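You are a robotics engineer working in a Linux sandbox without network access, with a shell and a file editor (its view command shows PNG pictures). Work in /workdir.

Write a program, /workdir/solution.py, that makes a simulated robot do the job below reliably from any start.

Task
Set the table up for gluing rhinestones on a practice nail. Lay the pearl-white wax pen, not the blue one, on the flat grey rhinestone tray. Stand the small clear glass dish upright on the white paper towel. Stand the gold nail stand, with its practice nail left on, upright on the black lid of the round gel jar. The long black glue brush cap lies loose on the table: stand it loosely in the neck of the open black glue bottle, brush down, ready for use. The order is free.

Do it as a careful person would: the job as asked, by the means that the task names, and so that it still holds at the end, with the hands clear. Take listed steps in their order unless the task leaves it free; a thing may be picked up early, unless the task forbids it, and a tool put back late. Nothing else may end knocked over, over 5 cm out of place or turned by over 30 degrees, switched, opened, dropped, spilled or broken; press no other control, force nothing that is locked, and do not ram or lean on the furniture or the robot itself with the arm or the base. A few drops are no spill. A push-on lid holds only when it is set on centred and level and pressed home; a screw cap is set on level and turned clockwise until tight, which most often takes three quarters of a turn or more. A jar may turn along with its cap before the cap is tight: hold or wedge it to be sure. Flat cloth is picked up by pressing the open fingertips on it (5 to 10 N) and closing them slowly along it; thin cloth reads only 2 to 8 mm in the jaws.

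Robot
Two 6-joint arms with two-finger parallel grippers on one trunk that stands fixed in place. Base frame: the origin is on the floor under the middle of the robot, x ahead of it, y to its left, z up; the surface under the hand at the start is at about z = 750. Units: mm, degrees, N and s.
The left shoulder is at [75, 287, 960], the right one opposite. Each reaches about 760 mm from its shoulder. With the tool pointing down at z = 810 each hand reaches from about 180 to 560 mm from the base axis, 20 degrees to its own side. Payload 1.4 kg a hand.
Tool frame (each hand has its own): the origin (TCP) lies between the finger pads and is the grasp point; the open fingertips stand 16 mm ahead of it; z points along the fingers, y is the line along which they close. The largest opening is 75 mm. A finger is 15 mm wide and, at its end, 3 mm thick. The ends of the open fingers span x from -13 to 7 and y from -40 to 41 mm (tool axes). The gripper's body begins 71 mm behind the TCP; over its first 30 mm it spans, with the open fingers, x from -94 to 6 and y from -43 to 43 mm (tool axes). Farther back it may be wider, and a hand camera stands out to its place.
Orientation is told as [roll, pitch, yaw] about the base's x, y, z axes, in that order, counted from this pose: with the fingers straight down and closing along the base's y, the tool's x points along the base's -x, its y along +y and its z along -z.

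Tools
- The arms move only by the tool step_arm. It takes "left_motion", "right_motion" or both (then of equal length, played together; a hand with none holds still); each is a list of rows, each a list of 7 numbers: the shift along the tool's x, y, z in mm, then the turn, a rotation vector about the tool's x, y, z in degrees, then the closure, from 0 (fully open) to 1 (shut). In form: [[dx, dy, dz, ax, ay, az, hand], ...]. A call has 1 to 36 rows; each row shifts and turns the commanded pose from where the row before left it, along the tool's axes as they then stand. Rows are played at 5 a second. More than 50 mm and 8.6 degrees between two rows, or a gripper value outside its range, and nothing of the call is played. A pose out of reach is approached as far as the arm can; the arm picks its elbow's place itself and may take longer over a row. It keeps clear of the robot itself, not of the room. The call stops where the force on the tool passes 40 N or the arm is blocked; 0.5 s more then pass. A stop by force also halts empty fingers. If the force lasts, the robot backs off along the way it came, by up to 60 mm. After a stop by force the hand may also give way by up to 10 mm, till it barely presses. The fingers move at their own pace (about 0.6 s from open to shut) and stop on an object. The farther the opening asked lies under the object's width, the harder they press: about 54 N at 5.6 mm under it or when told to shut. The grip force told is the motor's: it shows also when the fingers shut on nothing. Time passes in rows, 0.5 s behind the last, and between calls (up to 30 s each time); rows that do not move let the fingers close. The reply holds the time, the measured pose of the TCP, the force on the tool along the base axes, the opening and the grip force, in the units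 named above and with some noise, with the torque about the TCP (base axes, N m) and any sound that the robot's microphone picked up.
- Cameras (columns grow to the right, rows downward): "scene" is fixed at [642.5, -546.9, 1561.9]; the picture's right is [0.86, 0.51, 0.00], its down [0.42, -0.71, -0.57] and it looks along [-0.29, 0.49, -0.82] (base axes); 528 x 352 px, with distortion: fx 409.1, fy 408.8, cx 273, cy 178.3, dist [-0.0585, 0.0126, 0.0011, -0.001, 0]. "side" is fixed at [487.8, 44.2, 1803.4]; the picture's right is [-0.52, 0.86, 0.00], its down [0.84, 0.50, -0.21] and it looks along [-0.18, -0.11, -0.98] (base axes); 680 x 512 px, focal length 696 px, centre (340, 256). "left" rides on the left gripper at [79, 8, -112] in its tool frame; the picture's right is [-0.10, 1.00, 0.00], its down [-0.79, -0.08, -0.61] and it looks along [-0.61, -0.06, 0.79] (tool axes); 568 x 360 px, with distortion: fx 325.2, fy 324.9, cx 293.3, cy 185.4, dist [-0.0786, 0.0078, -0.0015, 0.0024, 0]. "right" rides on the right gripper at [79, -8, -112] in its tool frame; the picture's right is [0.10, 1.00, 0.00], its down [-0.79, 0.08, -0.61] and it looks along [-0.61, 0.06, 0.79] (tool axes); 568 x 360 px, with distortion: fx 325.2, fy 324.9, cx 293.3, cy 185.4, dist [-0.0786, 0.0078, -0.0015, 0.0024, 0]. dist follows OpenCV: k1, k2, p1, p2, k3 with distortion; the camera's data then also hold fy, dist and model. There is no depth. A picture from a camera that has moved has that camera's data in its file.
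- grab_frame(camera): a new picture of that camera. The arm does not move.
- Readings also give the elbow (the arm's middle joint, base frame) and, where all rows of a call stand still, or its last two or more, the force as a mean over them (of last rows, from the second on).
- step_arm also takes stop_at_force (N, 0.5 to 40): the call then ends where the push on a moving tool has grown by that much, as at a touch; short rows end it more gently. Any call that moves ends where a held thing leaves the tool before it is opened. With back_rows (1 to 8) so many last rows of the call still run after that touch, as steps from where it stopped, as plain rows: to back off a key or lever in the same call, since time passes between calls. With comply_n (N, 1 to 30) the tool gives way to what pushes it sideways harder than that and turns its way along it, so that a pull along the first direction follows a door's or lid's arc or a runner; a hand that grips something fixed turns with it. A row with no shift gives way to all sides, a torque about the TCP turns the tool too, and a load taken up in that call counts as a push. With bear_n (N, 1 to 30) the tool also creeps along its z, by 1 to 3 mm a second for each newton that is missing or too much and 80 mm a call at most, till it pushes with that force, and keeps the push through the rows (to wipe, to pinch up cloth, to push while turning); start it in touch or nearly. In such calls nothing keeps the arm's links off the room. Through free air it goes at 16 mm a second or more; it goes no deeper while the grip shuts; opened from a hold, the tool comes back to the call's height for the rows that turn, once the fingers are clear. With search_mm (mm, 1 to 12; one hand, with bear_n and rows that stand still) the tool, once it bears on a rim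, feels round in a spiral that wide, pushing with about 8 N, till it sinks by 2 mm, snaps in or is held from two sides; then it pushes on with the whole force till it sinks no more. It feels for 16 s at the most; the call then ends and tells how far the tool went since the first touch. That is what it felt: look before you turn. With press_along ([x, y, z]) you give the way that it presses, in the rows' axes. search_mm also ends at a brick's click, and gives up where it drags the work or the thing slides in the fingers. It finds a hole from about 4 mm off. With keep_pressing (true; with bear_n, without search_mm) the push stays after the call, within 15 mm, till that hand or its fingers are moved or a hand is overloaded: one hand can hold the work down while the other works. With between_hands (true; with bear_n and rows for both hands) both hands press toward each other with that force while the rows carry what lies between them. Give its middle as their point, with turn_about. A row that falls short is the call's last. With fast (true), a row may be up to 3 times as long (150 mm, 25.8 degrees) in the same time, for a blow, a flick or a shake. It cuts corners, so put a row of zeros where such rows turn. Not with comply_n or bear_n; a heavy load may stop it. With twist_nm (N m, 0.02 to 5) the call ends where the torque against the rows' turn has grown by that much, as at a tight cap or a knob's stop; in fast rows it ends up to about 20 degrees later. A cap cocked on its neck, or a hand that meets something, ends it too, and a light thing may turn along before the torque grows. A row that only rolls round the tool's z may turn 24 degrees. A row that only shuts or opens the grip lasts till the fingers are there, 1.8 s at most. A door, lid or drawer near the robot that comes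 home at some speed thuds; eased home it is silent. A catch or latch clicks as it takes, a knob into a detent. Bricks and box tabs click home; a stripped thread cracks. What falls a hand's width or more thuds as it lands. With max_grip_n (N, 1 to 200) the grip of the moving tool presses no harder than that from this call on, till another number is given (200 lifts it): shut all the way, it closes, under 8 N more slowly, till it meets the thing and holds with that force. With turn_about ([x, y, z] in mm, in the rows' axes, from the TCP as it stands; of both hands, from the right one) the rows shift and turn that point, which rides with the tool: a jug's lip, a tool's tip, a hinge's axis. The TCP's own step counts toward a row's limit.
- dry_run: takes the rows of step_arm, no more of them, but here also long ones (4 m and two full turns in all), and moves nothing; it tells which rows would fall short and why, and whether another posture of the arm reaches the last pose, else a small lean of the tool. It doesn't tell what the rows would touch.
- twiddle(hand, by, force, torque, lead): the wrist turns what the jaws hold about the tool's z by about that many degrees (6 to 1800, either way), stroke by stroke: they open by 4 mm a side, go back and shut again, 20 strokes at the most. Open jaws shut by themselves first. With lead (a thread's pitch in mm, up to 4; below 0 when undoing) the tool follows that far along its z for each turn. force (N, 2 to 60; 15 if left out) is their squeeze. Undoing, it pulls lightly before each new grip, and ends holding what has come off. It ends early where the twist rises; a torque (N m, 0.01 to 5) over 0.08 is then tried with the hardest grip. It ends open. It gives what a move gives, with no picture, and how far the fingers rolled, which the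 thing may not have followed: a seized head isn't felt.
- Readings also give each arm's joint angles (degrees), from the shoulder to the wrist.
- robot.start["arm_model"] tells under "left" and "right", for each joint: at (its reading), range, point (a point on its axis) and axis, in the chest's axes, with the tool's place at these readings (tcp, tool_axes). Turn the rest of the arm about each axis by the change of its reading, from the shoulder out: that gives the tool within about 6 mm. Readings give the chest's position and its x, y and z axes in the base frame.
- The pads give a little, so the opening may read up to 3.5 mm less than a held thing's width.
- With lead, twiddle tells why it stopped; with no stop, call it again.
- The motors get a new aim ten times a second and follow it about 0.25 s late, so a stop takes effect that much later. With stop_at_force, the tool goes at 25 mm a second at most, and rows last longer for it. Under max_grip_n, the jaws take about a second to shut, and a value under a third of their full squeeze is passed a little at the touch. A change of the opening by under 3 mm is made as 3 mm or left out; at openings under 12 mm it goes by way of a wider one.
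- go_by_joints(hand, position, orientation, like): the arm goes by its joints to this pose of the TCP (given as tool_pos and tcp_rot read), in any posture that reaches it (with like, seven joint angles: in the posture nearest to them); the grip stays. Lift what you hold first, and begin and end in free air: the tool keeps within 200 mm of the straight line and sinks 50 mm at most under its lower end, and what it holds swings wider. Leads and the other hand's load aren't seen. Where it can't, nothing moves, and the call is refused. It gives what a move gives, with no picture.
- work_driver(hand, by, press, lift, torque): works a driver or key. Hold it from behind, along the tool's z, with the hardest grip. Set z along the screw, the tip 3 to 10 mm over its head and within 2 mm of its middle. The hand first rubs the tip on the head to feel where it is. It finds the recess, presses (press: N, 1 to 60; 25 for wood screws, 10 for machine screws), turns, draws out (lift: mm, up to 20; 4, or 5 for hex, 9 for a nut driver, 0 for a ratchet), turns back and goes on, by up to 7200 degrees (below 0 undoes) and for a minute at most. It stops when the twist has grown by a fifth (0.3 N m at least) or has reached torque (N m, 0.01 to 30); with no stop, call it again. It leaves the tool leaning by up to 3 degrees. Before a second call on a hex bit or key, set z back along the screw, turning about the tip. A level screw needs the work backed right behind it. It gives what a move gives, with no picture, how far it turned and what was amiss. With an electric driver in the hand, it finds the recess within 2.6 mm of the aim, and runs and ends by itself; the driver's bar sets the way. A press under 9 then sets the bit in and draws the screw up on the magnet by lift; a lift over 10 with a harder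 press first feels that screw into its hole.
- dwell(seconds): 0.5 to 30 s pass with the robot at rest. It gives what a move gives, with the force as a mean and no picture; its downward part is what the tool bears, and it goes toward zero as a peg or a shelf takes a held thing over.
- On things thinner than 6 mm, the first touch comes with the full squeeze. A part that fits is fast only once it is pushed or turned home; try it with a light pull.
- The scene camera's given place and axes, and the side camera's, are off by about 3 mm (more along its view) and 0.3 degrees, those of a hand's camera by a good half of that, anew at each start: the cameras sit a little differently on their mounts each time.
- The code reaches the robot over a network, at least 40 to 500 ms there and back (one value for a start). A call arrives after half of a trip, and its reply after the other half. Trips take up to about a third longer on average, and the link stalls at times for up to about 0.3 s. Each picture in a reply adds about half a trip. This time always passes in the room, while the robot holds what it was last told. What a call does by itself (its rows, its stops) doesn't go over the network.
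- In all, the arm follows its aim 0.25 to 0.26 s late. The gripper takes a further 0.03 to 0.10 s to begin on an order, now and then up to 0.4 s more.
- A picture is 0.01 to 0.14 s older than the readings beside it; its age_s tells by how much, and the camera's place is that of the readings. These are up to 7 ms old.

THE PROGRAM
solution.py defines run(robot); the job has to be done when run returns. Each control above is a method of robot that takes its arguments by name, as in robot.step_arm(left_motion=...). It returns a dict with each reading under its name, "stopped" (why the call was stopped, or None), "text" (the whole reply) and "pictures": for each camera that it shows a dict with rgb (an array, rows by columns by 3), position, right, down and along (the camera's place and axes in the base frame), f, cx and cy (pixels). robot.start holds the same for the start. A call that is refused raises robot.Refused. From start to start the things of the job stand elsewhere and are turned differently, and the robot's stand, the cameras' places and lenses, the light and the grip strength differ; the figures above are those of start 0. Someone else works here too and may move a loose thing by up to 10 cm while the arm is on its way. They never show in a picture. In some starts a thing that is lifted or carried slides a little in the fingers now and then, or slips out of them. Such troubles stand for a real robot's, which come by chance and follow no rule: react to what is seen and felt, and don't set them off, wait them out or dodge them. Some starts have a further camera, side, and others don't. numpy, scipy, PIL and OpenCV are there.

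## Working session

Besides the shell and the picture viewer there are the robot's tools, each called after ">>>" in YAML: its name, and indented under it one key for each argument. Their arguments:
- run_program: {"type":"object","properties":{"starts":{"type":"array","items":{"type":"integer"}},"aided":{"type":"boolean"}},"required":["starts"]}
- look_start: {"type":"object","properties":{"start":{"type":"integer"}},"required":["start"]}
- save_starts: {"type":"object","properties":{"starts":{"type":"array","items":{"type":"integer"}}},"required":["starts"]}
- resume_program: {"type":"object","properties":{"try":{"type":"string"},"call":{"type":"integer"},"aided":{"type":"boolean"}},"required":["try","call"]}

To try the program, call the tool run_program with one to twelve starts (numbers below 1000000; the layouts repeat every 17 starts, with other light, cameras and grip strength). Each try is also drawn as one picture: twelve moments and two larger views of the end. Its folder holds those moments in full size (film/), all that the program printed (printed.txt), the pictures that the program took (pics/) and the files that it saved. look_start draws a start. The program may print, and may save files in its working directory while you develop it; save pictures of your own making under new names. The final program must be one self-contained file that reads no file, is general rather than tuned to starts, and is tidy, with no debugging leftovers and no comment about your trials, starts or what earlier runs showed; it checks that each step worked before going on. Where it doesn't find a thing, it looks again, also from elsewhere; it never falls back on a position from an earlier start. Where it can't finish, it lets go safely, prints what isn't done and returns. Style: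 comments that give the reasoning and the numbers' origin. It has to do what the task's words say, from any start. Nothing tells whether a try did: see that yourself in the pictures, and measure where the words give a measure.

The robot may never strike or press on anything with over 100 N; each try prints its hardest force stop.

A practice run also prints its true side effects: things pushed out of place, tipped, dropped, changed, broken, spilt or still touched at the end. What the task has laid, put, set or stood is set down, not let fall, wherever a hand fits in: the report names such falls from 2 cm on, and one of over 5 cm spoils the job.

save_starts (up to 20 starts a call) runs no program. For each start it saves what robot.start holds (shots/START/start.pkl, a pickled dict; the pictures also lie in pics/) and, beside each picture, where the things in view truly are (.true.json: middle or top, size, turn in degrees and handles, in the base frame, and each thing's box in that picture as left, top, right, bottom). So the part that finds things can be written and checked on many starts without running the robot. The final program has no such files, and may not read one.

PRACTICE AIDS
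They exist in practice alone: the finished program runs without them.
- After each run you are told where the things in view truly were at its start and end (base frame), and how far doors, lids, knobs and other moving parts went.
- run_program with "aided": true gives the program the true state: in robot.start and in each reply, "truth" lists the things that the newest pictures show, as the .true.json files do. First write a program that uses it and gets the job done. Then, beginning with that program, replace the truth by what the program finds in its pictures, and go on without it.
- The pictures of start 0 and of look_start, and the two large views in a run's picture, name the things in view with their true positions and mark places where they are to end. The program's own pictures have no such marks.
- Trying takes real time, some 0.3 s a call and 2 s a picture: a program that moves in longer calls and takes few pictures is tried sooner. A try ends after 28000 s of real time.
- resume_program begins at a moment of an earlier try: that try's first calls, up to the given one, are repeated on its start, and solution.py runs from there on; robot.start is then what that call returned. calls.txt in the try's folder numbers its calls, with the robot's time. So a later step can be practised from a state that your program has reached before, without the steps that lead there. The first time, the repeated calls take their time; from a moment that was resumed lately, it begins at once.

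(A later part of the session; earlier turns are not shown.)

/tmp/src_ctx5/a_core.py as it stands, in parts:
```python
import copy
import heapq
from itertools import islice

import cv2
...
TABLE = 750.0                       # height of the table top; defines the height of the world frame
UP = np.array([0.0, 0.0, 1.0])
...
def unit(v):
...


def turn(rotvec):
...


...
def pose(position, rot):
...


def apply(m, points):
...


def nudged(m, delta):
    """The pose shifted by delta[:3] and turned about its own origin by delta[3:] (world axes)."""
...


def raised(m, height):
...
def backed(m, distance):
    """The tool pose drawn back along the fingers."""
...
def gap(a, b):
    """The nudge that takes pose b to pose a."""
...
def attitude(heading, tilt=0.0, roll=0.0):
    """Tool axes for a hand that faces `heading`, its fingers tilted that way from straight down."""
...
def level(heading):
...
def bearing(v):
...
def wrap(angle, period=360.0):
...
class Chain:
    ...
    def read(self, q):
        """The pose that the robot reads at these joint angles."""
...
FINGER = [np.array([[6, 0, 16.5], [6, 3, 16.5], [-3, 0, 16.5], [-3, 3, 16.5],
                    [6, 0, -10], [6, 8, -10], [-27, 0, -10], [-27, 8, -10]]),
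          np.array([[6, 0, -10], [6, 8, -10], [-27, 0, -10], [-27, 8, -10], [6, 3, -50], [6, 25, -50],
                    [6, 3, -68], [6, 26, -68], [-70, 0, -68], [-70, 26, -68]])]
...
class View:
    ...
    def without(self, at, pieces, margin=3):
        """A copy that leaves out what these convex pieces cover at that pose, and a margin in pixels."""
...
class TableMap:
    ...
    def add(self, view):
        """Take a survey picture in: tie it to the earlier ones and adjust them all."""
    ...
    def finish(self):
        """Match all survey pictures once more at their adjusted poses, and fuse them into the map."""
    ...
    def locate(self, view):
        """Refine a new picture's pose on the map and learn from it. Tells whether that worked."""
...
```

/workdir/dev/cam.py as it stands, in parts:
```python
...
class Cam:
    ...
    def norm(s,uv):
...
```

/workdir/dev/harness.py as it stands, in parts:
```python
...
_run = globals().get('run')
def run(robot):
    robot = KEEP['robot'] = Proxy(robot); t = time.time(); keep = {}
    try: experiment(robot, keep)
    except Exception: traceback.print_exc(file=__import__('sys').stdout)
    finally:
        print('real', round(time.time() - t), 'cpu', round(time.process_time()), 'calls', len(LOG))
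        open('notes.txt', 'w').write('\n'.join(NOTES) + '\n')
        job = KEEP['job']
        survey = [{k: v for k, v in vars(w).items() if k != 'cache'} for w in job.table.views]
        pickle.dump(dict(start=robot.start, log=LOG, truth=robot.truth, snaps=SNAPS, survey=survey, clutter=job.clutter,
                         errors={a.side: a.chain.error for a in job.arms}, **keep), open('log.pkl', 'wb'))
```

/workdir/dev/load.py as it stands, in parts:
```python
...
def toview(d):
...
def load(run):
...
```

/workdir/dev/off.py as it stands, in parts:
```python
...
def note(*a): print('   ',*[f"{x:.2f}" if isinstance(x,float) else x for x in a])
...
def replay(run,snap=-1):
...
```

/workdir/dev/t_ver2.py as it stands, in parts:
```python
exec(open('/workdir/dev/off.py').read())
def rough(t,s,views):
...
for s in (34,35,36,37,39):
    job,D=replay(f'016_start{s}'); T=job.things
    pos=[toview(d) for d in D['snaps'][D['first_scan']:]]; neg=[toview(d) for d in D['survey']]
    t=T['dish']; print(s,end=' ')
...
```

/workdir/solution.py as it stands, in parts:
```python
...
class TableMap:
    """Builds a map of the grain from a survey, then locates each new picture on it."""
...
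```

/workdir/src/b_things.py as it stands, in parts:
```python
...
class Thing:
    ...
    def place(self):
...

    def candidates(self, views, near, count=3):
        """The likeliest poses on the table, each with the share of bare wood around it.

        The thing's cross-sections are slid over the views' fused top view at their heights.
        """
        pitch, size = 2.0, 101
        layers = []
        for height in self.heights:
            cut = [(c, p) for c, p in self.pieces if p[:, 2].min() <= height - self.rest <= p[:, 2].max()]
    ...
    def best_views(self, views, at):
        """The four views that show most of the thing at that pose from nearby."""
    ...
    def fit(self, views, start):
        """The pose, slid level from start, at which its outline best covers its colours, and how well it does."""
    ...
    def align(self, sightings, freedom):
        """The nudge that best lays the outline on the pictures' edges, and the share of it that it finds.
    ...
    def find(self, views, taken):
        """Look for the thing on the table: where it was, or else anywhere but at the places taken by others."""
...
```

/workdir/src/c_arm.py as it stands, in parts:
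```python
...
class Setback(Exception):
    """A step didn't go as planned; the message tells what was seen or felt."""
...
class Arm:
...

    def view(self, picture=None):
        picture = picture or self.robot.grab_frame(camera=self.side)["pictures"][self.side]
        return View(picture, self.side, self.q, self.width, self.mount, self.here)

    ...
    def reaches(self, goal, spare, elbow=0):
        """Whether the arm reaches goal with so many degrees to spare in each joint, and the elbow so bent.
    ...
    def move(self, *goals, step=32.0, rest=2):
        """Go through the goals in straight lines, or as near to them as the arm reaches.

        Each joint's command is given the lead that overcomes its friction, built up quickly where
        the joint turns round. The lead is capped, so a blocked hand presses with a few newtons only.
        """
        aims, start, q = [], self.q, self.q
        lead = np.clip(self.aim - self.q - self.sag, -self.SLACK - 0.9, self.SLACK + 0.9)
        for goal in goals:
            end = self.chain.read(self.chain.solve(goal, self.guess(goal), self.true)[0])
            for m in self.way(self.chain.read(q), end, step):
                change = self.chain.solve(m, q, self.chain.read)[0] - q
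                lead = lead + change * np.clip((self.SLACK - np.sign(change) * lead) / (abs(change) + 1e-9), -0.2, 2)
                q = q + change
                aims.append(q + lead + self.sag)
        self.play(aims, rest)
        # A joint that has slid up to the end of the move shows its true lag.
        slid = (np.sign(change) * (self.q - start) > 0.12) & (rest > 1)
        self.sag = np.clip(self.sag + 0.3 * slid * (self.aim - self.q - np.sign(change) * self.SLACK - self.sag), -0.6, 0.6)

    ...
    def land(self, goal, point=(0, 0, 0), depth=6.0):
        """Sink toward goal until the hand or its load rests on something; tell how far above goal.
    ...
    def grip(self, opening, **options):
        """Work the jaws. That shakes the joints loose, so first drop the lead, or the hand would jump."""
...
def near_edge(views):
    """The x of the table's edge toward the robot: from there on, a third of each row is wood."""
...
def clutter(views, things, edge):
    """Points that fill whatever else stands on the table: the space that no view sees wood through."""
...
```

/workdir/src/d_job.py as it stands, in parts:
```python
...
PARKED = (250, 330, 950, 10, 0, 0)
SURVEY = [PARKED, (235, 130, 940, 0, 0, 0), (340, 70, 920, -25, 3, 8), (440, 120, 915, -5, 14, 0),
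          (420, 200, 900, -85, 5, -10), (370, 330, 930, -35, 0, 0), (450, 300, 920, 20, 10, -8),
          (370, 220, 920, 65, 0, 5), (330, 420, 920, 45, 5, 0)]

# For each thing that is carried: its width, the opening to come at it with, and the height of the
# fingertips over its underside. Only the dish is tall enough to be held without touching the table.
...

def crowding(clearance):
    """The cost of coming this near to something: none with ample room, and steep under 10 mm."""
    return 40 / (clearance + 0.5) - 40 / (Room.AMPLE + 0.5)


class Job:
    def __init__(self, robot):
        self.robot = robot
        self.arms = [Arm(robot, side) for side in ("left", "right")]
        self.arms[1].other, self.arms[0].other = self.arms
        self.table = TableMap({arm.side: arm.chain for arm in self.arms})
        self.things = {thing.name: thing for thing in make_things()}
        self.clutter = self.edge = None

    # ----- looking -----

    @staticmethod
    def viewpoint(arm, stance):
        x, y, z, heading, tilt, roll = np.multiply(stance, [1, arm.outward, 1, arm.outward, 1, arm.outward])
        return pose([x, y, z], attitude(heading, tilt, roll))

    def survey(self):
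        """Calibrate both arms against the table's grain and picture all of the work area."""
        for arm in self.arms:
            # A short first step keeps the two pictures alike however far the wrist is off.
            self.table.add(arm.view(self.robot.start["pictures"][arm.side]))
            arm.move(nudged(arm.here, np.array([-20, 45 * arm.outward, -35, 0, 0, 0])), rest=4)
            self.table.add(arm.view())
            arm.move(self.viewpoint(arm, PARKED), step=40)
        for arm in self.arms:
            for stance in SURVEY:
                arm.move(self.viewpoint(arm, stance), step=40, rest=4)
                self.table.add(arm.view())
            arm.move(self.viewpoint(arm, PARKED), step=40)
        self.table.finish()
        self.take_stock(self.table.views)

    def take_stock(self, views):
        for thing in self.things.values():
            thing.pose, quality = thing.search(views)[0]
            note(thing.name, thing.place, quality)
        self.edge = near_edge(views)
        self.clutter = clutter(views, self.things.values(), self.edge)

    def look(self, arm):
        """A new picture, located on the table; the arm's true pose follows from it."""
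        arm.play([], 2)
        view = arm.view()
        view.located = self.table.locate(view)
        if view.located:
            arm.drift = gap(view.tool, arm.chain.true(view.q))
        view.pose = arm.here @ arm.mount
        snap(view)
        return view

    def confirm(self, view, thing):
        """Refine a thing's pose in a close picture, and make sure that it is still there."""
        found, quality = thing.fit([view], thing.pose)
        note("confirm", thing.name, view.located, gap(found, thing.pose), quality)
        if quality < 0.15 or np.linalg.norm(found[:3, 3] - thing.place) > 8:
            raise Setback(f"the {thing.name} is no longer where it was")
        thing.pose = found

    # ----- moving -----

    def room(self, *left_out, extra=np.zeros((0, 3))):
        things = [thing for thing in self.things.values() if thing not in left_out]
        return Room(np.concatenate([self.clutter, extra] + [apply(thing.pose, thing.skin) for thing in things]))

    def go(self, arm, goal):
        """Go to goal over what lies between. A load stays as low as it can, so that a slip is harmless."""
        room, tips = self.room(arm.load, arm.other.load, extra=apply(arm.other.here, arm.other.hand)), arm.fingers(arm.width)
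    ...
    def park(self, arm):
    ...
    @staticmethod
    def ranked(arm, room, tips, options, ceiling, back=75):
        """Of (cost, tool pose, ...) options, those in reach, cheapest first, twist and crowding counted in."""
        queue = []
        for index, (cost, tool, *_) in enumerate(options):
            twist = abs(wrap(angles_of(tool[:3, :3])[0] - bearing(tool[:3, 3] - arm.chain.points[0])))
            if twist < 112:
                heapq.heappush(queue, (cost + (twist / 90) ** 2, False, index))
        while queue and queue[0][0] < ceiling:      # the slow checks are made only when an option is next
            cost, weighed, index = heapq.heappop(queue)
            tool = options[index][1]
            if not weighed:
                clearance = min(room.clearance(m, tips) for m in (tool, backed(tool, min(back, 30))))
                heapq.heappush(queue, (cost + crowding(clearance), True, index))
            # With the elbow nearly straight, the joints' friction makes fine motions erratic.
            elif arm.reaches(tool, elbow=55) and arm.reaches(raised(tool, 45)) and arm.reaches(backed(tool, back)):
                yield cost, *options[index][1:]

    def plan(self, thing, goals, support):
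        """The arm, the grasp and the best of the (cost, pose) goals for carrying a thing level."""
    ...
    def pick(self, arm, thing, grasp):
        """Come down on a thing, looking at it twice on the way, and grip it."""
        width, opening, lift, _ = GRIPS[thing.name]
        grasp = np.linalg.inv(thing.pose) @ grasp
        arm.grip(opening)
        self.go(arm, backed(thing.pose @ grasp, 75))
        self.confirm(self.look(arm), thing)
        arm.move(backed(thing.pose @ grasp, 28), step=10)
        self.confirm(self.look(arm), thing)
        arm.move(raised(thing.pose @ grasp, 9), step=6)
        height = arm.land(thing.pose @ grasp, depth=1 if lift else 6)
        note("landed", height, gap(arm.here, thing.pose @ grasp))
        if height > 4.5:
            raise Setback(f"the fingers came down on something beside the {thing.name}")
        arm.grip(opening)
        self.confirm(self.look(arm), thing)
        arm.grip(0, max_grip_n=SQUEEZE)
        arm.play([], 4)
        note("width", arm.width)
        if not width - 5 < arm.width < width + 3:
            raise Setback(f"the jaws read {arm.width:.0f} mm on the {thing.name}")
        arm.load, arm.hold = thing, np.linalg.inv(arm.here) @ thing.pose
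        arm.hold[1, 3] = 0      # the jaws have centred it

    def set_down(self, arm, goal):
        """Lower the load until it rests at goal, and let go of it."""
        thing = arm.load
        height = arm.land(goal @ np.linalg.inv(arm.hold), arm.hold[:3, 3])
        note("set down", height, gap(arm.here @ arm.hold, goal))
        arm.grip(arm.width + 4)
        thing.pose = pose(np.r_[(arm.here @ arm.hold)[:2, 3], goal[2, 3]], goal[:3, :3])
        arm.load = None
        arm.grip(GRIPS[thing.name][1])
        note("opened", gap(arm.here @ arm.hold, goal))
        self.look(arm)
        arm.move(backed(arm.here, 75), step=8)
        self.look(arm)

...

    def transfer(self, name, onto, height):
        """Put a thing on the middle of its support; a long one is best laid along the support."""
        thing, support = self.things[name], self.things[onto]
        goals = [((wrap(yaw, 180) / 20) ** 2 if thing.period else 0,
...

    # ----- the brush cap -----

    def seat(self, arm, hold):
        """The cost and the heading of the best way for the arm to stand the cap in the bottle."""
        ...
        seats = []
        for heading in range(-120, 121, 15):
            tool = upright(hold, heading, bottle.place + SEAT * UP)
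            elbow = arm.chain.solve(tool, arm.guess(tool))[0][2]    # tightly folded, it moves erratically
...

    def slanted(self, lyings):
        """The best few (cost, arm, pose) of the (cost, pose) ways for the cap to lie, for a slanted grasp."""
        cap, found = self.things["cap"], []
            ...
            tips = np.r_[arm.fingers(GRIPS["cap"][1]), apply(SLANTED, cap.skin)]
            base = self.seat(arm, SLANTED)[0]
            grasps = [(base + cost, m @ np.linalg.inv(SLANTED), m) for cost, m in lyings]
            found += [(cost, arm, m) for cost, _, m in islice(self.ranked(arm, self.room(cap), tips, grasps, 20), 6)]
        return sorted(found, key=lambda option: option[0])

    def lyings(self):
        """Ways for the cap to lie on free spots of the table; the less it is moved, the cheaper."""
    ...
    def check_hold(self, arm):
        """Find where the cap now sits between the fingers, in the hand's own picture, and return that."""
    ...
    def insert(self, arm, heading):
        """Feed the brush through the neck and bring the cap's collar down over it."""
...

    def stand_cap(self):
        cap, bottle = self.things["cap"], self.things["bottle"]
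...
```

```bash
cd /workdir && sed -i 's/- self.sag), -0.6, 0.6)/- self.sag), -1.5, 1.5)/' src/c_arm.py && python - <<'E'
p='/workdir/src/d_job.py'; s=open(p).read()
def sub(a,b,new):
    global s
    i=s.index(a); j=s.index(b,i) if b else len(s); s=s[:i]+new+s[j:]
sub("# For each thing that is carried","def crowding(",'''# What each thing is to rest on, and how high its origin then lies over the table.
PLACES = {"pen": ("tray", 13.0), "dish": ("towel", 1.5), "stand": ("jar", 45.0), "cap": ("bottle", 59.0)}

# How each is gripped: its width, the opening to come at it with, the height of the fingertips over
# its underside and their place along it. Only the dish is tall enough to be held without touching
# the table; the stand is held by its foot, since the nail would come off. The cap is held far up
# its handle, which leaves the table clear for the fingers when it is turned.
GRIPS = {"pen": (10, 30, 0, 0), "dish": (42, 66, 10, 0), "stand": (32, 52, 0, 0), "cap": (18, 36, 0, 18)}
SQUEEZE = 20.0      # N: ample for things of a few grams, and it makes the jaws close slowly
HOVER = 26.0        # a load arrives this far over its place, in case it has slid down in the fingers

# Points on the cap's axis: the tip of the brush, and the lower edge of the collar that fits over the neck.
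BRUSH, COLLAR = np.array([-47.5, 0, 0]), np.array([-7.2, 0, 0])
NECK, SEAT = 56.2, 11.5     # heights of the bottle's rim, and of the brush's tip once the cap is home


def pinch(point, heading, tilt):
    """The tool pose with the middle of the finger pads over point and the fingertips level with it."""
    rot = attitude(heading, tilt)
    lowest = (FINGER[0] @ rot[2]).min()
    return pose(point - np.r_[(rot @ [1.5, 0, 14])[:2], lowest], rot)


# The cap's pose in the tool when it is picked up with the fingers slanting 30 degrees toward the
# brush. A quarter turn then stands it up with the hand still above it, clear of the table.
SLANTED = np.linalg.inv(pinch(np.array([6, 0, -8.5]), 0, -30))


def upright(hold, heading, tip):
    """The tool pose that holds the cap upright with the tip of its brush there."""
    rot = attitude(heading, 60)
    across = np.cross(rot @ hold[:3, 0], UP)
    rot = turn(unit(across) * np.degrees(np.arctan2(np.linalg.norm(across), rot[2] @ hold[:3, 0]))) @ rot
    return pose(tip - rot @ apply(hold, BRUSH), rot)


''')
s=s.replace('''        self.clutter = self.edge = None
''','''        self.clutter, self.edge = np.zeros((0, 3)), None
        self.undone = list(PLACES)
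''')
sub("    def survey(self):","    def look(self, arm):",'''    def survey(self):
        """Calibrate both arms against the table's grain and picture all of the work area."""
        for arm in self.arms:
            # A short first step keeps the two pictures alike however far the wrist is off.
            self.table.add(arm.view(self.robot.start["pictures"][arm.side]))
            arm.move(nudged(arm.here, np.array([-20, 45 * arm.outward, -35, 0, 0, 0])), rest=4)
            self.table.add(arm.view())
            arm.move(self.viewpoint(arm, PARKED))
        for arm in self.arms:
            for stance in SURVEY:
                arm.move(self.viewpoint(arm, stance), rest=4)
                self.table.add(arm.view())
            arm.move(self.viewpoint(arm, PARKED))
        self.table.finish()
        self.take_stock(self.table.views)

    def look_around(self, count):
        """Picture the work area anew, each time from somewhat other places, and high enough for the standing cap."""
        offset, views = np.r_[20 * level(100 * count) + 20 * UP, 10 * (-1) ** count, 0, 0], []
        for arm in self.arms:
            for stance in SURVEY:
                arm.move(self.viewpoint(arm, stance + offset))
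                views.append(self.look(arm))
            arm.move(self.viewpoint(arm, PARKED))
        self.take_stock(views)

    def take_stock(self, views):
        """Find the things, what else stands about, and which steps are still to do."""
        self.undone, taken = [], []
        for name in reversed(PLACES):       # the bottle first, as it could be taken for the cap or the jar's lid
            thing, support = self.things[name], self.things[PLACES[name][0]]
            brought = thing.seen and support.pose is not None and np.linalg.norm((thing.place - support.place)[:2]) < 20
            support.find(views, taken)
            taken += [support.place] if support.seen else []
            if not (brought and support.seen and self.in_place(thing, views)):
                self.undone.insert(0, name)
                thing.find(views, taken)
        self.edge = self.edge or near_edge(views)
        self.clutter = clutter(views, [thing for thing in self.things.values() if thing.seen], self.edge)
        note("stock", self.undone, {n: t.place.round().tolist() for n, t in self.things.items() if t.seen})

    def in_place(self, thing, views):
        """Whether the views show the thing the right way up on the middle of its support."""
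        onto, height = PLACES[thing.name]
        support = self.things[onto]
        rot = turn([0, -90, 0] if thing.name == "cap" else [0, 0, bearing(thing.pose[:3, 0])])
        expected = pose(support.place + height * UP, rot)
        if thing.name in ("pen", "stand"):
            found, quality = thing.fit(views, expected)
            there = quality > 0.25          # they give about 0.6, their bare supports under 0.1
        else:                               # glass on white, black on black: only their outlines show
            views, freedom = thing.best_views(views, expected), np.diag([3, 3, 0.5, 1, 1, 0])[:5]
            if thing.name == "cap":         # its brush is hidden, and it may lean on the rim
                views = [view.without(support.pose, support.shape) for view in views]
                freedom = np.diag([2, 2, 2, 5, 5, 0])[:5]
            nudge, quality = thing.align([(view, expected) for view in views], freedom)
            found, there = nudged(expected, nudge), quality > {"dish": 0.08, "cap": 0.3}[thing.name]
        note("in place", thing.name, gap(found, expected), quality)
        thing.pose = found if there else thing.pose
        return there

''')
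s=s.replace('''        view.located = self.table.locate(view)
        if view.located:
''','''        if self.table.locate(view):
''')
sub("    def confirm(self, view, thing):","    # ----- moving",'''    @staticmethod
    def confirm(view, thing):
        """Refine a thing's pose in a close picture, and make sure that it is still there."""
        if not thing.confirm([view], thing.pose):
            raise Setback(f"the {thing.name} is no longer where it was")

''')
s=s.replace("if thing not in left_out]","if thing.pose is not None and thing not in left_out]")
s=s.replace('''    def ranked(arm, room, tips, options, ceiling, back=75):
        """Of (cost, tool pose, ...) options, those in reach, cheapest first, twist and crowding counted in."""''','''    def ranked(arm, room, tips, options, ceiling, back=75, spare=0.5):
        """Of (cost, tool pose, ...) options, those in reach, cheapest first, twist and crowding counted in."""''')
s=s.replace("elif arm.reaches(tool, elbow=55) and arm.reaches(raised(tool, 45)) and arm.reaches(backed(tool, back)):","elif arm.reaches(tool, spare, 55) and all(arm.reaches(m, spare) for m in (raised(tool, 45), backed(tool, back))):")
s=s.replace("if height > 4.5:","if height > 6.5:")
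sub("    def set_down(self, arm, goal):","    # ----- the brush cap",'''    def let_go(self, arm, distance=75):
        """Open the jaws, at first only a little so that nothing is flicked, and draw back."""
        thing, arm.load = arm.load, None
        arm.grip(min(arm.width + 4, Arm.WIDEST))
        if thing:
            thing.pose = arm.here @ arm.hold
        arm.grip(min(arm.width + 20, Arm.WIDEST))
        arm.move(backed(arm.here, distance), step=7)

    def carry(self, thing, goals, support=None):
        """Take a thing to the best of some (cost, pose) goals, on a support or on the table."""
        arm, grasp, goal = self.plan(thing, goals, support)
        self.pick(arm, thing, grasp)
        self.go(arm, raised(goal @ np.linalg.inv(arm.hold), HOVER))
        view = self.look(arm)
        if support:
            before = support.place
            self.confirm(view.without(arm.here @ arm.hold, [thing.points], 4), support)
            goal = pose(goal[:3, 3] + support.place - before, goal[:3, :3])
        height = arm.land(goal @ np.linalg.inv(arm.hold), arm.hold[:3, 3], 7)
        note("set down", height, gap(arm.here @ arm.hold, goal))
        if support and height <= -7:
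            raise Setback(f"the {thing.name} didn't come to rest on the {support.name}")
        self.let_go(arm)
        thing.pose = pose(np.r_[thing.place[:2], goal[2, 3]], goal[:3, :3])
        return arm

    def transfer(self, thing, support):
        """Put a thing on the middle of its support; a long one is best laid along the support."""
        goals = [((wrap(yaw, 180) / 20) ** 2 if thing.period else 0,
                  support.pose @ pose(PLACES[thing.name][1] * UP, turn([0, 0, yaw]))) for yaw in range(0, 360, 15)]
        return self.carry(thing, goals, support)

''')
s=s.replace('''    def slanted(self, lyings):
''','''    def slanted(self, lyings, spare=0.5):
''')
s=s.replace('''            found += [(cost, arm, m) for cost, _, m in islice(self.ranked(arm, self.room(cap), tips, grasps, 20), 6)]
''','''            ranked = self.ranked(arm, self.room(cap), tips, grasps, 20, spare=spare)
            found += [(cost, arm, m) for cost, _, m in islice(ranked, 6)]
''')
s=s.replace("    def seat(self, arm, hold):","    def seat(self, arm):").replace("upright(hold, heading, bottle.place + SEAT * UP)","upright(SLANTED, heading, bottle.place + SEAT * UP)").replace("self.seat(arm, SLANTED)","self.seat(arm)")
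sub("    def stand_cap(self):",None,'''    def stand_cap(self, cap, bottle):
        """Stand the cap in the bottle, while the other hand watches. Returns that other arm."""
        if not self.slanted([(0, cap.pose)]):
            # The wrist can only stand it up from certain directions, so it is first laid in one of them.
            arm = self.carry(cap, [(cost, lying) for cost, _, lying in self.slanted(self.lyings(), 4)])
            self.confirm(self.look(arm), cap)
            self.park(arm)
        options = self.slanted([(0, cap.pose)])
        if not options:
            raise Setback("the cap doesn't lie so that a hand can stand it up")
        arm = options[0][1]
        heading = self.seat(arm)[1]
        note("holder", arm.side, heading)
        hands = [apply(upright(SLANTED, heading, bottle.place + height * UP), arm.hand) for height in (SEAT, 35, NECK + 8)]
        lookout = self.lookout(arm.other, hands, heading + 110 * arm.outward)
        self.pick(arm, cap, cap.pose @ np.linalg.inv(SLANTED))
        self.go(arm, upright(arm.hold, heading, bottle.place + (NECK + 16) * UP - 45 * level(heading)))
        self.check_hold(arm)
        self.go(arm.other, lookout)
        self.confirm(self.look(arm.other), bottle)
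        arm.move(upright(arm.hold, heading, bottle.place + (NECK + 14) * UP), step=8)
        arm.move(upright(arm.hold, heading, bottle.place + (NECK + 7) * UP), step=4)
        try:
            self.insert(arm, heading)
        except Setback:
            if not arm.empty:       # draw the brush straight out, or it would drag the bottle along
                arm.move(raised(arm.here, TABLE + NECK + 15 - apply(arm.here @ arm.hold, BRUSH)[2]), step=4)
            raise
        self.let_go(arm, 45)
        self.park(arm)
        return arm.other

    # ----- the whole -----

    def do(self, name):
        """Do one step, and see that it worked."""
        thing, support = self.things[name], self.things[PLACES[name][0]]
        for needed in (thing, support):
            if not needed.seen:
                raise Setback(f"the {needed.name} is nowhere to be seen")
        arm = (self.stand_cap if name == "cap" else self.transfer)(thing, support)
        if not self.in_place(thing, [self.look(arm)]):
            raise Setback(f"the {name} doesn't show on the {support.name}")
        self.undone.remove(name)
        self.park(arm)

    def free_hands(self):
        """After a setback: put a load back where it was taken, or else down where it is, and park."""
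        for arm in sorted(self.arms, key=lambda arm: arm.load is not None):
            if arm.load and not arm.empty:
                with suppress(Setback):
                    self.go(arm, raised(arm.load.pose @ np.linalg.inv(arm.hold), HOVER))
                with suppress(Setback):
                    arm.land(raised(arm.here, arm.load.place[2] - (arm.here @ arm.hold)[2, 3]), arm.hold[:3, 3])
            with suppress(Setback):
                if arm.opening < Arm.WIDEST:
                    self.let_go(arm)
            with suppress(Setback):
                self.park(arm)
''')
open(p,'w').write(s)
open('/workdir/src/e_run.py','w').write('''

def run(robot):
    """Do the steps in turn; after a setback, and at the end, look over the whole table again."""
    job, setbacks = Job(robot), dict.fromkeys(PLACES, 0)
    for attempt in range(12):
        name = None
        try:
            if job.edge is None:
                job.survey()
            else:
                job.look_around(attempt)
            if not job.undone:
                print("Done: the pen, the dish, the stand and the cap are seen in their places.")
                return
            # A step that keeps failing is put last, so that the others get their turn.
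            for name in sorted(job.undone, key=lambda step: setbacks[step] // 2):
                job.do(name)
        except Setback as setback:
            print(f"Setback: {setback}.")
            setbacks[name] = setbacks.get(name, 0) + 1
            job.free_hands()
    for name in job.undone:
        print(f"Not done: the {name} is not in place on the {PLACES[name][0]}.")
''')
p='/workdir/src/a_core.py'; s=open(p).read()
s=s.replace("import heapq\n","import heapq\nfrom contextlib import suppress\n"); open(p,'w').write(s)
E
cat > dev/t_stock.py <<'E'
exec(open('/workdir/dev/off.py').read())
import io,contextlib
from multiprocessing import Pool
def one(s):
  with contextlib.redirect_stdout(io.StringIO()) as f:
    job,D=replay(f'016_start{s}'); T=job.things
    pos=[toview(d) for d in D['snaps'][D['first_scan']:]]; neg=[toview(d) for d in D['survey']]
    P={n:t.pose for n,t in T.items()}
    for t in T.values(): t.seen=True
    print('scan'); job.take_stock(pos)
    for n,t in T.items(): t.pose=P[n]
    print('neg'); job.take_stock(neg)
    for n,t in T.items(): t.pose=P[n]
    print('single')
    for n,i in (('pen',5),('dish',11),('stand',17),('cap',D['first_scan']-2)):
        job.in_place(T[n],[toview(D['snaps'][i])])
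  return f.getvalue()
with Pool(2) as p:
    for t in p.imap(one,(34,35,36,37,39)):
        import re
        t=re.sub(r'\[[-0-9., ]*\]','',t); t=re.sub(r'\{.*\}','',t); t=re.sub(r'\s+',' ',t).replace('candidate ','?').replace('confirm ','').replace('in place ','@')
        print(t.replace(' neg','\n  neg').replace(' single','\n  single'))
E
time python dev/t_stock.py
```

```text
scan bottle 0.65 @cap 0.42 jar 0.37 @stand 0.69 towel 0.59 @dish 0.24 tray 0.64 @pen 0.62 stock
  neg bottle 0.79 @cap -0.11 cap 0.01 ?cap 0.54 ?cap 0.11 ?cap 0.00 jar 0.58 @stand 0.00 stand 0.01 ?stand 0.52 ?stand 0.05 ?stand 0.02 towel 0.64 @dish -0.05 dish 0.00 ?dish 0.13 ?dish 0.05 ?dish 0.03 tray 0.76 @pen 0.02 pen 0.03 ?pen 0.25 ?pen 0.15 ?pen 0.20 stock ['pen', 'dish', 'stand', 'cap']
  single @pen 0.72 @dish 0.24 @stand 0.66 @cap 0.39 
scan bottle 0.61 @cap 0.40 jar 0.34 @stand 0.76 towel 0.62 @dish 0.20 tray 0.63 @pen 0.57 stock
  neg bottle 0.75 @cap -0.11 cap 0.07 ?cap 0.59 ?cap 0.10 ?cap 0.03 jar 0.50 @stand 0.00 stand 0.01 ?stand 0.48 ?stand 0.11 ?stand 0.02 towel 0.62 @dish -0.12 dish 0.00 ?dish 0.25 ?dish 0.08 ?dish 0.00 tray 0.77 @pen 0.05 pen 0.04 ?pen 0.18 ?pen 0.27 ?pen 0.29 stock ['pen', 'dish', 'stand', 'cap']
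  single @pen 0.56 @dish 0.19 @stand 0.69 @cap 0.55 
scan bottle 0.63 @cap 0.46 jar 0.43 @stand 0.73 towel 0.74 @dish 0.27 tray 0.65 @pen 0.63 stock
  neg bottle 0.77 @cap -0.13 cap 0.00 ?cap 0.59 ?cap 0.06 ?cap 0.09 jar 0.69 @stand 0.00 stand 0.02 ?stand 0.52 ?stand 0.03 ?stand 0.03 towel 0.79 @dish -0.04 dish 0.00 ?dish 0.26 ?dish 0.08 ?dish 0.11 tray 0.75 @pen 0.02 pen 0.02 ?pen 0.73 ?pen 0.23 ?pen 0.20 stock ['pen', 'dish', 'stand', 'cap']
  single @pen 0.74 @dish 0.27 @stand 0.68 @cap 0.54 
scan bottle 0.62 @cap 0.33 jar 0.39 @stand 0.77 towel 0.76 @dish 0.28 tray 0.62 @pen 0.67 stock
  neg bottle 0.76 @cap -0.07 cap 0.00 ?cap 0.54 ?cap 0.13 ?cap 0.08 jar 0.69 @stand 0.00 stand 0.01 ?stand 0.53 ?stand 0.07 ?stand 0.05 towel 0.78 @dish -0.01 dish 0.00 ?dish 0.08 ?dish 0.09 ?dish 0.12 tray 0.77 @pen 0.01 pen 0.01 ?pen 0.70 ?pen 0.35 ?pen 0.23 stock ['pen', 'dish', 'stand', 'cap']
  single @pen 0.76 @dish 0.27 @stand 0.70 @cap 0.50 
scan bottle 0.67 @cap 0.35 jar 0.46 @stand 0.66 towel 0.63 @dish 0.22 tray 0.68 @pen 0.57 stock
  neg bottle 0.79 @cap -0.08 cap 0.03 ?cap 0.63 ?cap 0.09 ?cap 0.06 jar 0.68 @stand 0.00 stand 0.00 ?stand 0.54 ?stand 0.02 ?stand 0.03 towel 0.70 @dish -0.05 dish 0.00 ?dish 0.22 ?dish 0.06 ?dish 0.08 tray 0.77 @pen 0.01 pen 0.03 ?pen 0.72 ?pen 0.30 ?pen 0.23 stock ['pen', 'dish', 'stand', 'cap']
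  single @pen 0.75 @dish 0.27 @stand 0.62 @cap 0.47 
real	0m52.662s
user	1m28.483s
sys	0m1.664s
```

```bash
cd /workdir && python - <<'E'
p='/workdir/src/d_job.py'; s=open(p).read()
s=s.replace('''found, there = nudged(expected, nudge), quality > {"dish": 0.08, "cap": 0.3}[thing.name]''','''found, there = nudged(expected, nudge), quality > 0.09      # 0.2 or more, against under 0''')
s=s.replace('''        self.table = TableMap({arm.side: arm.chain for arm in self.arms})
        self.things =''','''        self.things =''')
s=s.replace('''        self.clutter, self.edge = np.zeros((0, 3)), None
''','''        self.table, self.edge, self.clutter = None, None, np.zeros((0, 3))
''')
s=s.replace('''        for arm in self.arms:
            # A short first step keeps the two pictures alike however far the wrist is off.
            self.table.add(arm.view(self.robot.start["pictures"][arm.side]))
''','''        self.table = TableMap({arm.side: arm.chain for arm in self.arms})
        for arm in self.arms:
            # A short first step keeps the two pictures alike however far the wrist is off.
            self.table.add(arm.view())
''')
open(p,'w').write(s)
p='/workdir/src/c_arm.py'; s=open(p).read()
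s=s.replace('''    def view(self, picture=None):
        picture = picture or self.robot.grab_frame(camera=self.side)["pictures"][self.side]
''','''    def view(self):
        picture = self.robot.grab_frame(camera=self.side)["pictures"][self.side]
''')
open(p,'w').write(s)
E
cat > build.sh <<'E'
#!/bin/bash
# usage: build.sh [experiment file]; without one, the final program
cd /workdir
if [ -n "$1" ]; then cat src/*.py dev/harness.py "$1" > solution.py; else cat src/*.py | grep -v '^ *\(note\|snap\)(' > solution.py; fi
python -m py_compile solution.py && wc -l solution.py; rm -rf __pycache__
E
cat > dev/e9.py <<'E'
def experiment(robot, keep):
    _run(robot)
E
sed -i "s/survey = \[{k: v for k, v in vars(w).items() if k != 'cache'} for w in job.table.views\]/survey = [{k: v for k, v in vars(w).items() if k != 'cache'} for w in job.table.views] if job.table else []/" dev/harness.py
./build.sh dev/e9.py; python -m pyflakes solution.py 2>&1 | head; df -h /workdir | tail -1; du -sh runs
```

```text
1480 solution.py
python3.13: No module named pyflakes
/dev/vda        252G  5.2G   76G   7% /
3.7G	runs
```

>>> run_program:
  starts: [40,41,42,43,44,45,46,47,48,49,50,55]
  aided: true

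```text
start 40: the program ran to its end; ended at 771 s after 418 calls; force stops 0; side effects: none; picture: runs/017_start40/film.png
truly, at the start (base frame, mm): pearl wax pen middle [336.0, 24.0, 755.0], turned 103.0 degrees; rhinestone tray middle [380.0, 170.0, 754.0], turned 90.0 degrees; dappen dish middle [436.0, 280.0, 764.0], turned 129.0 degrees; paper towel middle [519.0, 161.0, 751.0], its own corners [[556.0, 231.0, 750.0], [556.0, 231.0, 751.0], [591.0, 127.0, 751.0], [591.0, 127.0, 750.0]], 53% lying open; gold nail stand middle [450.0, -320.0, 768.0], turned 90.0 degrees; gel jar lid middle [496.0, -184.0, 789.0], turned 90.0 degrees; glue brush cap middle [418.0, -20.0, 759.0], turned 90.0 degrees; nail glue bottle middle [406.0, -98.0, 778.0], turned -29.0 degrees; primer brush cap middle [383.0, -225.0, 787.0], turned 98.0 degrees; nail drill handpiece middle [315.0, 247.0, 766.0], turned 90.0 degrees; primer bottle middle [383.0, -225.0, 774.0], turned 98.0 degrees; cotton swab middle [336.0, -229.0, 752.0], turned -168.0 degrees; handpiece cradle middle [315.0, 250.0, 761.0], turned 90.0 degrees; liner brush middle [424.0, -169.0, 755.0], turned 23.0 degrees; blue wax pen middle [383.0, -244.0, 756.0], turned -173.0 degrees; sanding band middle [315.0, 331.0, 766.0], turned to -0.0 degrees (shut 0.0, open 360.0)
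truly, at the end (base frame, mm): pearl wax pen middle [379.0, 173.0, 763.0], turned 91.0 degrees; rhinestone tray middle [380.0, 170.0, 754.0], turned 90.0 degrees; dappen dish middle [521.0, 156.0, 765.0], turned 162.0 degrees; paper towel middle [519.0, 160.0, 751.0], its own corners [[556.0, 231.0, 750.0], [556.0, 231.0, 751.0], [591.0, 127.0, 751.0], [591.0, 127.0, 750.0]], 53% lying open; gold nail stand middle [498.0, -184.0, 813.0], turned 90.0 degrees; gel jar lid middle [496.0, -184.0, 789.0], turned 90.0 degrees; glue brush cap middle [409.0, -101.0, 810.0], turned 52.0 degrees; nail glue bottle middle [409.0, -101.0, 778.0], turned -29.0 degrees; sanding band middle [315.0, 331.0, 766.0], turned to -0.0 degrees (shut 0.0, open 360.0); direction slider middle [353.0, -440.0, 825.0], slid to 0.0 (shut 0.0, open 14.0); nail drill handpiece middle [315.0, 247.0, 766.0], turned 90.0 degrees; drill power switch middle [394.0, -432.0, 822.0], turned to -13.0 degrees (shut -13.0, open 13.0); handpiece cradle middle [315.0, 250.0, 761.0], turned 90.0 degrees; cherry brush cap middle [415.0, 385.0, 789.0], turned 76.0 degrees; primer brush cap middle [383.0, -225.0, 787.0], turned 98.0 degrees; cotton swab middle [336.0, -229.0, 752.0], turned -168.0 degrees
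truly, parts that move: sanding band turns from 0 (shut) to 360 (open) degrees: -0 at the start, -0 to -0 on the way, -0 at the end; direction slider slides from 0 (shut) to 14 (open) mm: 0 at the start, 0 to 0 on the way, 0 at the end; drill power switch turns from -13 (shut) to 13 (open) degrees: -13 at the start, -13 to -13 on the way, -13 at the end; speed dial turns from 0 (shut) to 270 (open) degrees: 0 at the start, 0 to 0 on the way, 0 at the end; rhinestone box lid turns from 0 (shut) to 115 (open) degrees: -0 at the start, -0 to -0 on the way, -0 at the end
Done: the pen, the dish, the stand and the cap are seen in their places.
real 1327 cpu 142 calls 418

start 41: the program ran to its end; ended at 729 s after 436 calls; force stops 0; side effects: none; picture: runs/017_start41/film.png
truly, at the start (base frame, mm): pearl wax pen middle [431.0, 60.0, 755.0], turned 176.0 degrees; rhinestone tray middle [394.0, 132.0, 754.0], turned 92.0 degrees; dappen dish middle [313.0, 375.0, 764.0], turned 92.0 degrees; paper towel middle [519.0, 161.0, 751.0], its own corners [[556.0, 231.0, 750.0], [556.0, 231.0, 751.0], [591.0, 127.0, 751.0], [591.0, 127.0, 750.0]], 53% lying open; gold nail stand middle [450.0, -320.0, 768.0], turned 90.0 degrees; gel jar lid middle [496.0, -184.0, 789.0], turned 90.0 degrees; glue brush cap middle [418.0, -20.0, 759.0], turned 90.0 degrees; nail glue bottle middle [391.0, -69.0, 778.0], turned -78.0 degrees; primer brush cap middle [383.0, -225.0, 787.0], turned 98.0 degrees; nail drill handpiece middle [315.0, 247.0, 766.0], turned 90.0 degrees; primer bottle middle [383.0, -225.0, 774.0], turned 98.0 degrees; handpiece cradle middle [315.0, 250.0, 761.0], turned 90.0 degrees; cotton swab middle [336.0, -229.0, 752.0],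 turned -168.0 degrees; liner brush middle [424.0, -169.0, 755.0], turned 23.0 degrees; blue wax pen middle [383.0, -244.0, 756.0], turned -173.0 degrees; sanding band middle [315.0, 331.0, 766.0], turned to -0.0 degrees (shut 0.0, open 360.0)
truly, at the end (base frame, mm): pearl wax pen middle [391.0, 134.0, 763.0], turned 92.0 degrees; rhinestone tray middle [394.0, 132.0, 754.0], turned 92.0 degrees; dappen dish middle [516.0, 156.0, 765.0], turned 37.0 degrees; paper towel middle [519.0, 161.0, 751.0], its own corners [[556.0, 231.0, 750.0], [556.0, 231.0, 751.0], [591.0, 127.0, 751.0], [591.0, 127.0, 750.0]], 53% lying open; gold nail stand middle [498.0, -185.0, 813.0], turned 75.0 degrees; gel jar lid middle [496.0, -184.0, 789.0], turned 90.0 degrees; glue brush cap middle [393.0, -72.0, 810.0], turned 79.0 degrees; nail glue bottle middle [393.0, -72.0, 778.0], turned -78.0 degrees; sanding band middle [315.0, 331.0, 766.0], turned to -0.0 degrees (shut 0.0, open 360.0); direction slider middle [353.0, -440.0, 825.0], slid to 0.0 (shut 0.0, open 14.0); nail drill handpiece middle [315.0, 247.0, 766.0], turned 90.0 degrees; drill power switch middle [394.0, -432.0, 822.0], turned to -13.0 degrees (shut -13.0, open 13.0); handpiece cradle middle [315.0, 250.0, 761.0], turned 90.0 degrees; primer brush cap middle [383.0, -225.0, 787.0], turned 98.0 degrees; cherry brush cap middle [415.0, 385.0, 789.0], turned 76.0 degrees; cotton swab middle [336.0, -229.0, 752.0], turned -168.0 degrees
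truly, parts that move: sanding band turns from 0 (shut) to 360 (open) degrees: -0 at the start, -0 to -0 on the way, -0 at the end; direction slider slides from 0 (shut) to 14 (open) mm: 0 at the start, 0 to 0 on the way, 0 at the end; drill power switch turns from -13 (shut) to 13 (open) degrees: -13 at the start, -13 to -13 on the way, -13 at the end; speed dial turns from 0 (shut) to 270 (open) degrees: 0 at the start, 0 to 0 on the way, 0 at the end; rhinestone box lid turns from 0 (shut) to 115 (open) degrees: -0 at the start, -0 to -0 on the way, -0 at the end
Done: the pen, the dish, the stand and the cap are seen in their places.
real 1305 cpu 145 calls 436

start 42: the program ran to its end; ended at 773 s after 435 calls; force stops 0; side effects: none; picture: runs/017_start42/film.png
truly, at the start (base frame, mm): pearl wax pen middle [306.0, -109.0, 755.0], turned -90.0 degrees; rhinestone tray middle [383.0, 144.0, 754.0], turned -96.0 degrees; dappen dish middle [305.0, 316.0, 764.0], turned -81.0 degrees; paper towel middle [519.0, 111.0, 751.0], its own corners [[556.0, 181.0, 750.0], [556.0, 181.0, 751.0], [591.0, 77.0, 751.0], [591.0, 77.0, 750.0]], 53% lying open; gold nail stand middle [450.0, -370.0, 768.0], turned 90.0 degrees; gel jar lid middle [496.0, -234.0, 789.0], turned 90.0 degrees; glue brush cap middle [418.0, -70.0, 759.0], turned 90.0 degrees; nail glue bottle middle [427.0, -141.0, 778.0], turned -72.0 degrees; primer brush cap middle [383.0, -275.0, 787.0], turned 98.0 degrees; nail drill handpiece middle [315.0, 197.0, 766.0], turned 90.0 degrees; handpiece cradle middle [315.0, 200.0, 761.0], turned 90.0 degrees; primer bottle middle [383.0, -275.0, 774.0], turned 98.0 degrees; liner brush middle [424.0, -219.0, 755.0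], turned 23.0 degrees; cotton swab middle [336.0, -279.0, 752.0], turned -168.0 degrees; blue wax pen middle [383.0, -294.0, 756.0], turned -173.0 degrees; sanding band middle [315.0, 281.0, 766.0], turned to -0.0 degrees (shut 0.0, open 360.0)
truly, at the end (base frame, mm): pearl wax pen middle [384.0, 141.0, 763.0], turned -81.0 degrees; rhinestone tray middle [383.0, 144.0, 754.0], turned -96.0 degrees; dappen dish middle [517.0, 110.0, 765.0], turned 88.0 degrees; paper towel middle [519.0, 110.0, 751.0], its own corners [[556.0, 181.0, 750.0], [556.0, 181.0, 751.0], [591.0, 77.0, 751.0], [591.0, 77.0, 750.0]], 53% lying open; gold nail stand middle [498.0, -235.0, 813.0], turned 90.0 degrees; gel jar lid middle [496.0, -234.0, 789.0], turned 90.0 degrees; glue brush cap middle [428.0, -141.0, 810.0], turned 73.0 degrees; nail glue bottle middle [428.0, -141.0, 778.0], turned -72.0 degrees; sanding band middle [315.0, 281.0, 766.0], turned to -0.0 degrees (shut 0.0, open 360.0); primer brush cap middle [383.0, -275.0, 787.0], turned 98.0 degrees; cherry brush cap middle [415.0, 335.0, 789.0], turned 76.0 degrees; cotton swab middle [336.0, -279.0, 752.0], turned -168.0 degrees; direction slider middle [353.0, -490.0, 825.0], slid to 0.0 (shut 0.0, open 14.0); primer bottle middle [383.0, -275.0, 774.0], turned 98.0 degrees; rose brush cap middle [423.0, 385.0, 789.0], turned 84.0 degrees; blue wax pen middle [383.0, -294.0, 756.0], turned -173.0 degrees
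truly, parts that move: sanding band turns from 0 (shut) to 360 (open) degrees: -0 at the start, -0 to -0 on the way, -0 at the end; direction slider slides from 0 (shut) to 14 (open) mm: 0 at the start, 0 to 0 on the way, 0 at the end; drill power switch turns from -13 (shut) to 13 (open) degrees: -13 at the start, -13 to -13 on the way, -13 at the end; speed dial turns from 0 (shut) to 270 (open) degrees: 0 at the start, 0 to 0 on the way, 0 at the end; rhinestone box lid turns from 0 (shut) to 115 (open) degrees: -0 at the start, -0 to -0 on the way, -0 at the end; remover pump slides from 0 (shut) to 12 (open) mm: -0 at the start, -0 to -0 on the way, -0 at the end; clamp lamp switch turns from -13 (shut) to 13 (open) degrees: 13 at the start, 13 to 13 on the way, 13 at the end
Done: the pen, the dish, the stand and the cap are seen in their places.
real 1361 cpu 148 calls 435

start 43: the program ran to its end; ended at 730 s after 416 calls; force stops 0; side effects: none; picture: runs/017_start43/film.png
truly, at the start (base frame, mm): pearl wax pen middle [242.0, -17.0, 755.0], turned 102.0 degrees; rhinestone tray middle [324.0, 107.0, 754.0], turned 177.0 degrees; dappen dish middle [300.0, 444.0, 764.0], turned -110.0 degrees; paper towel middle [469.0, 210.0, 751.0], its own corners [[506.0, 281.0, 750.0], [506.0, 281.0, 751.0], [541.0, 177.0, 751.0], [541.0, 177.0, 750.0]], 53% lying open; gold nail stand middle [400.0, -270.0, 768.0], turned 90.0 degrees; gel jar lid middle [446.0, -134.0, 789.0], turned 90.0 degrees; glue brush cap middle [367.0, 30.0, 759.0], turned 90.0 degrees; nail glue bottle middle [455.0, -24.0, 778.0], turned -126.0 degrees; primer brush cap middle [333.0, -175.0, 787.0], turned 98.0 degrees; large blue rhinestone middle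 [307.0, 95.0, 755.0], turned 76.0 degrees; nail drill handpiece middle [265.0, 297.0, 766.0], turned 90.0 degrees; primer bottle middle [333.0, -175.0, 774.0], turned 98.0 degrees; handpiece cradle middle [265.0, 300.0, 761.0], turned 90.0 degrees; cotton swab middle [286.0, -179.0, 752.0], turned -168.0 degrees; liner brush middle [374.0, -119.0, 755.0], turned 23.0 degrees; blue wax pen middle [333.0, -194.0, 756.0], turned -173.0 degrees
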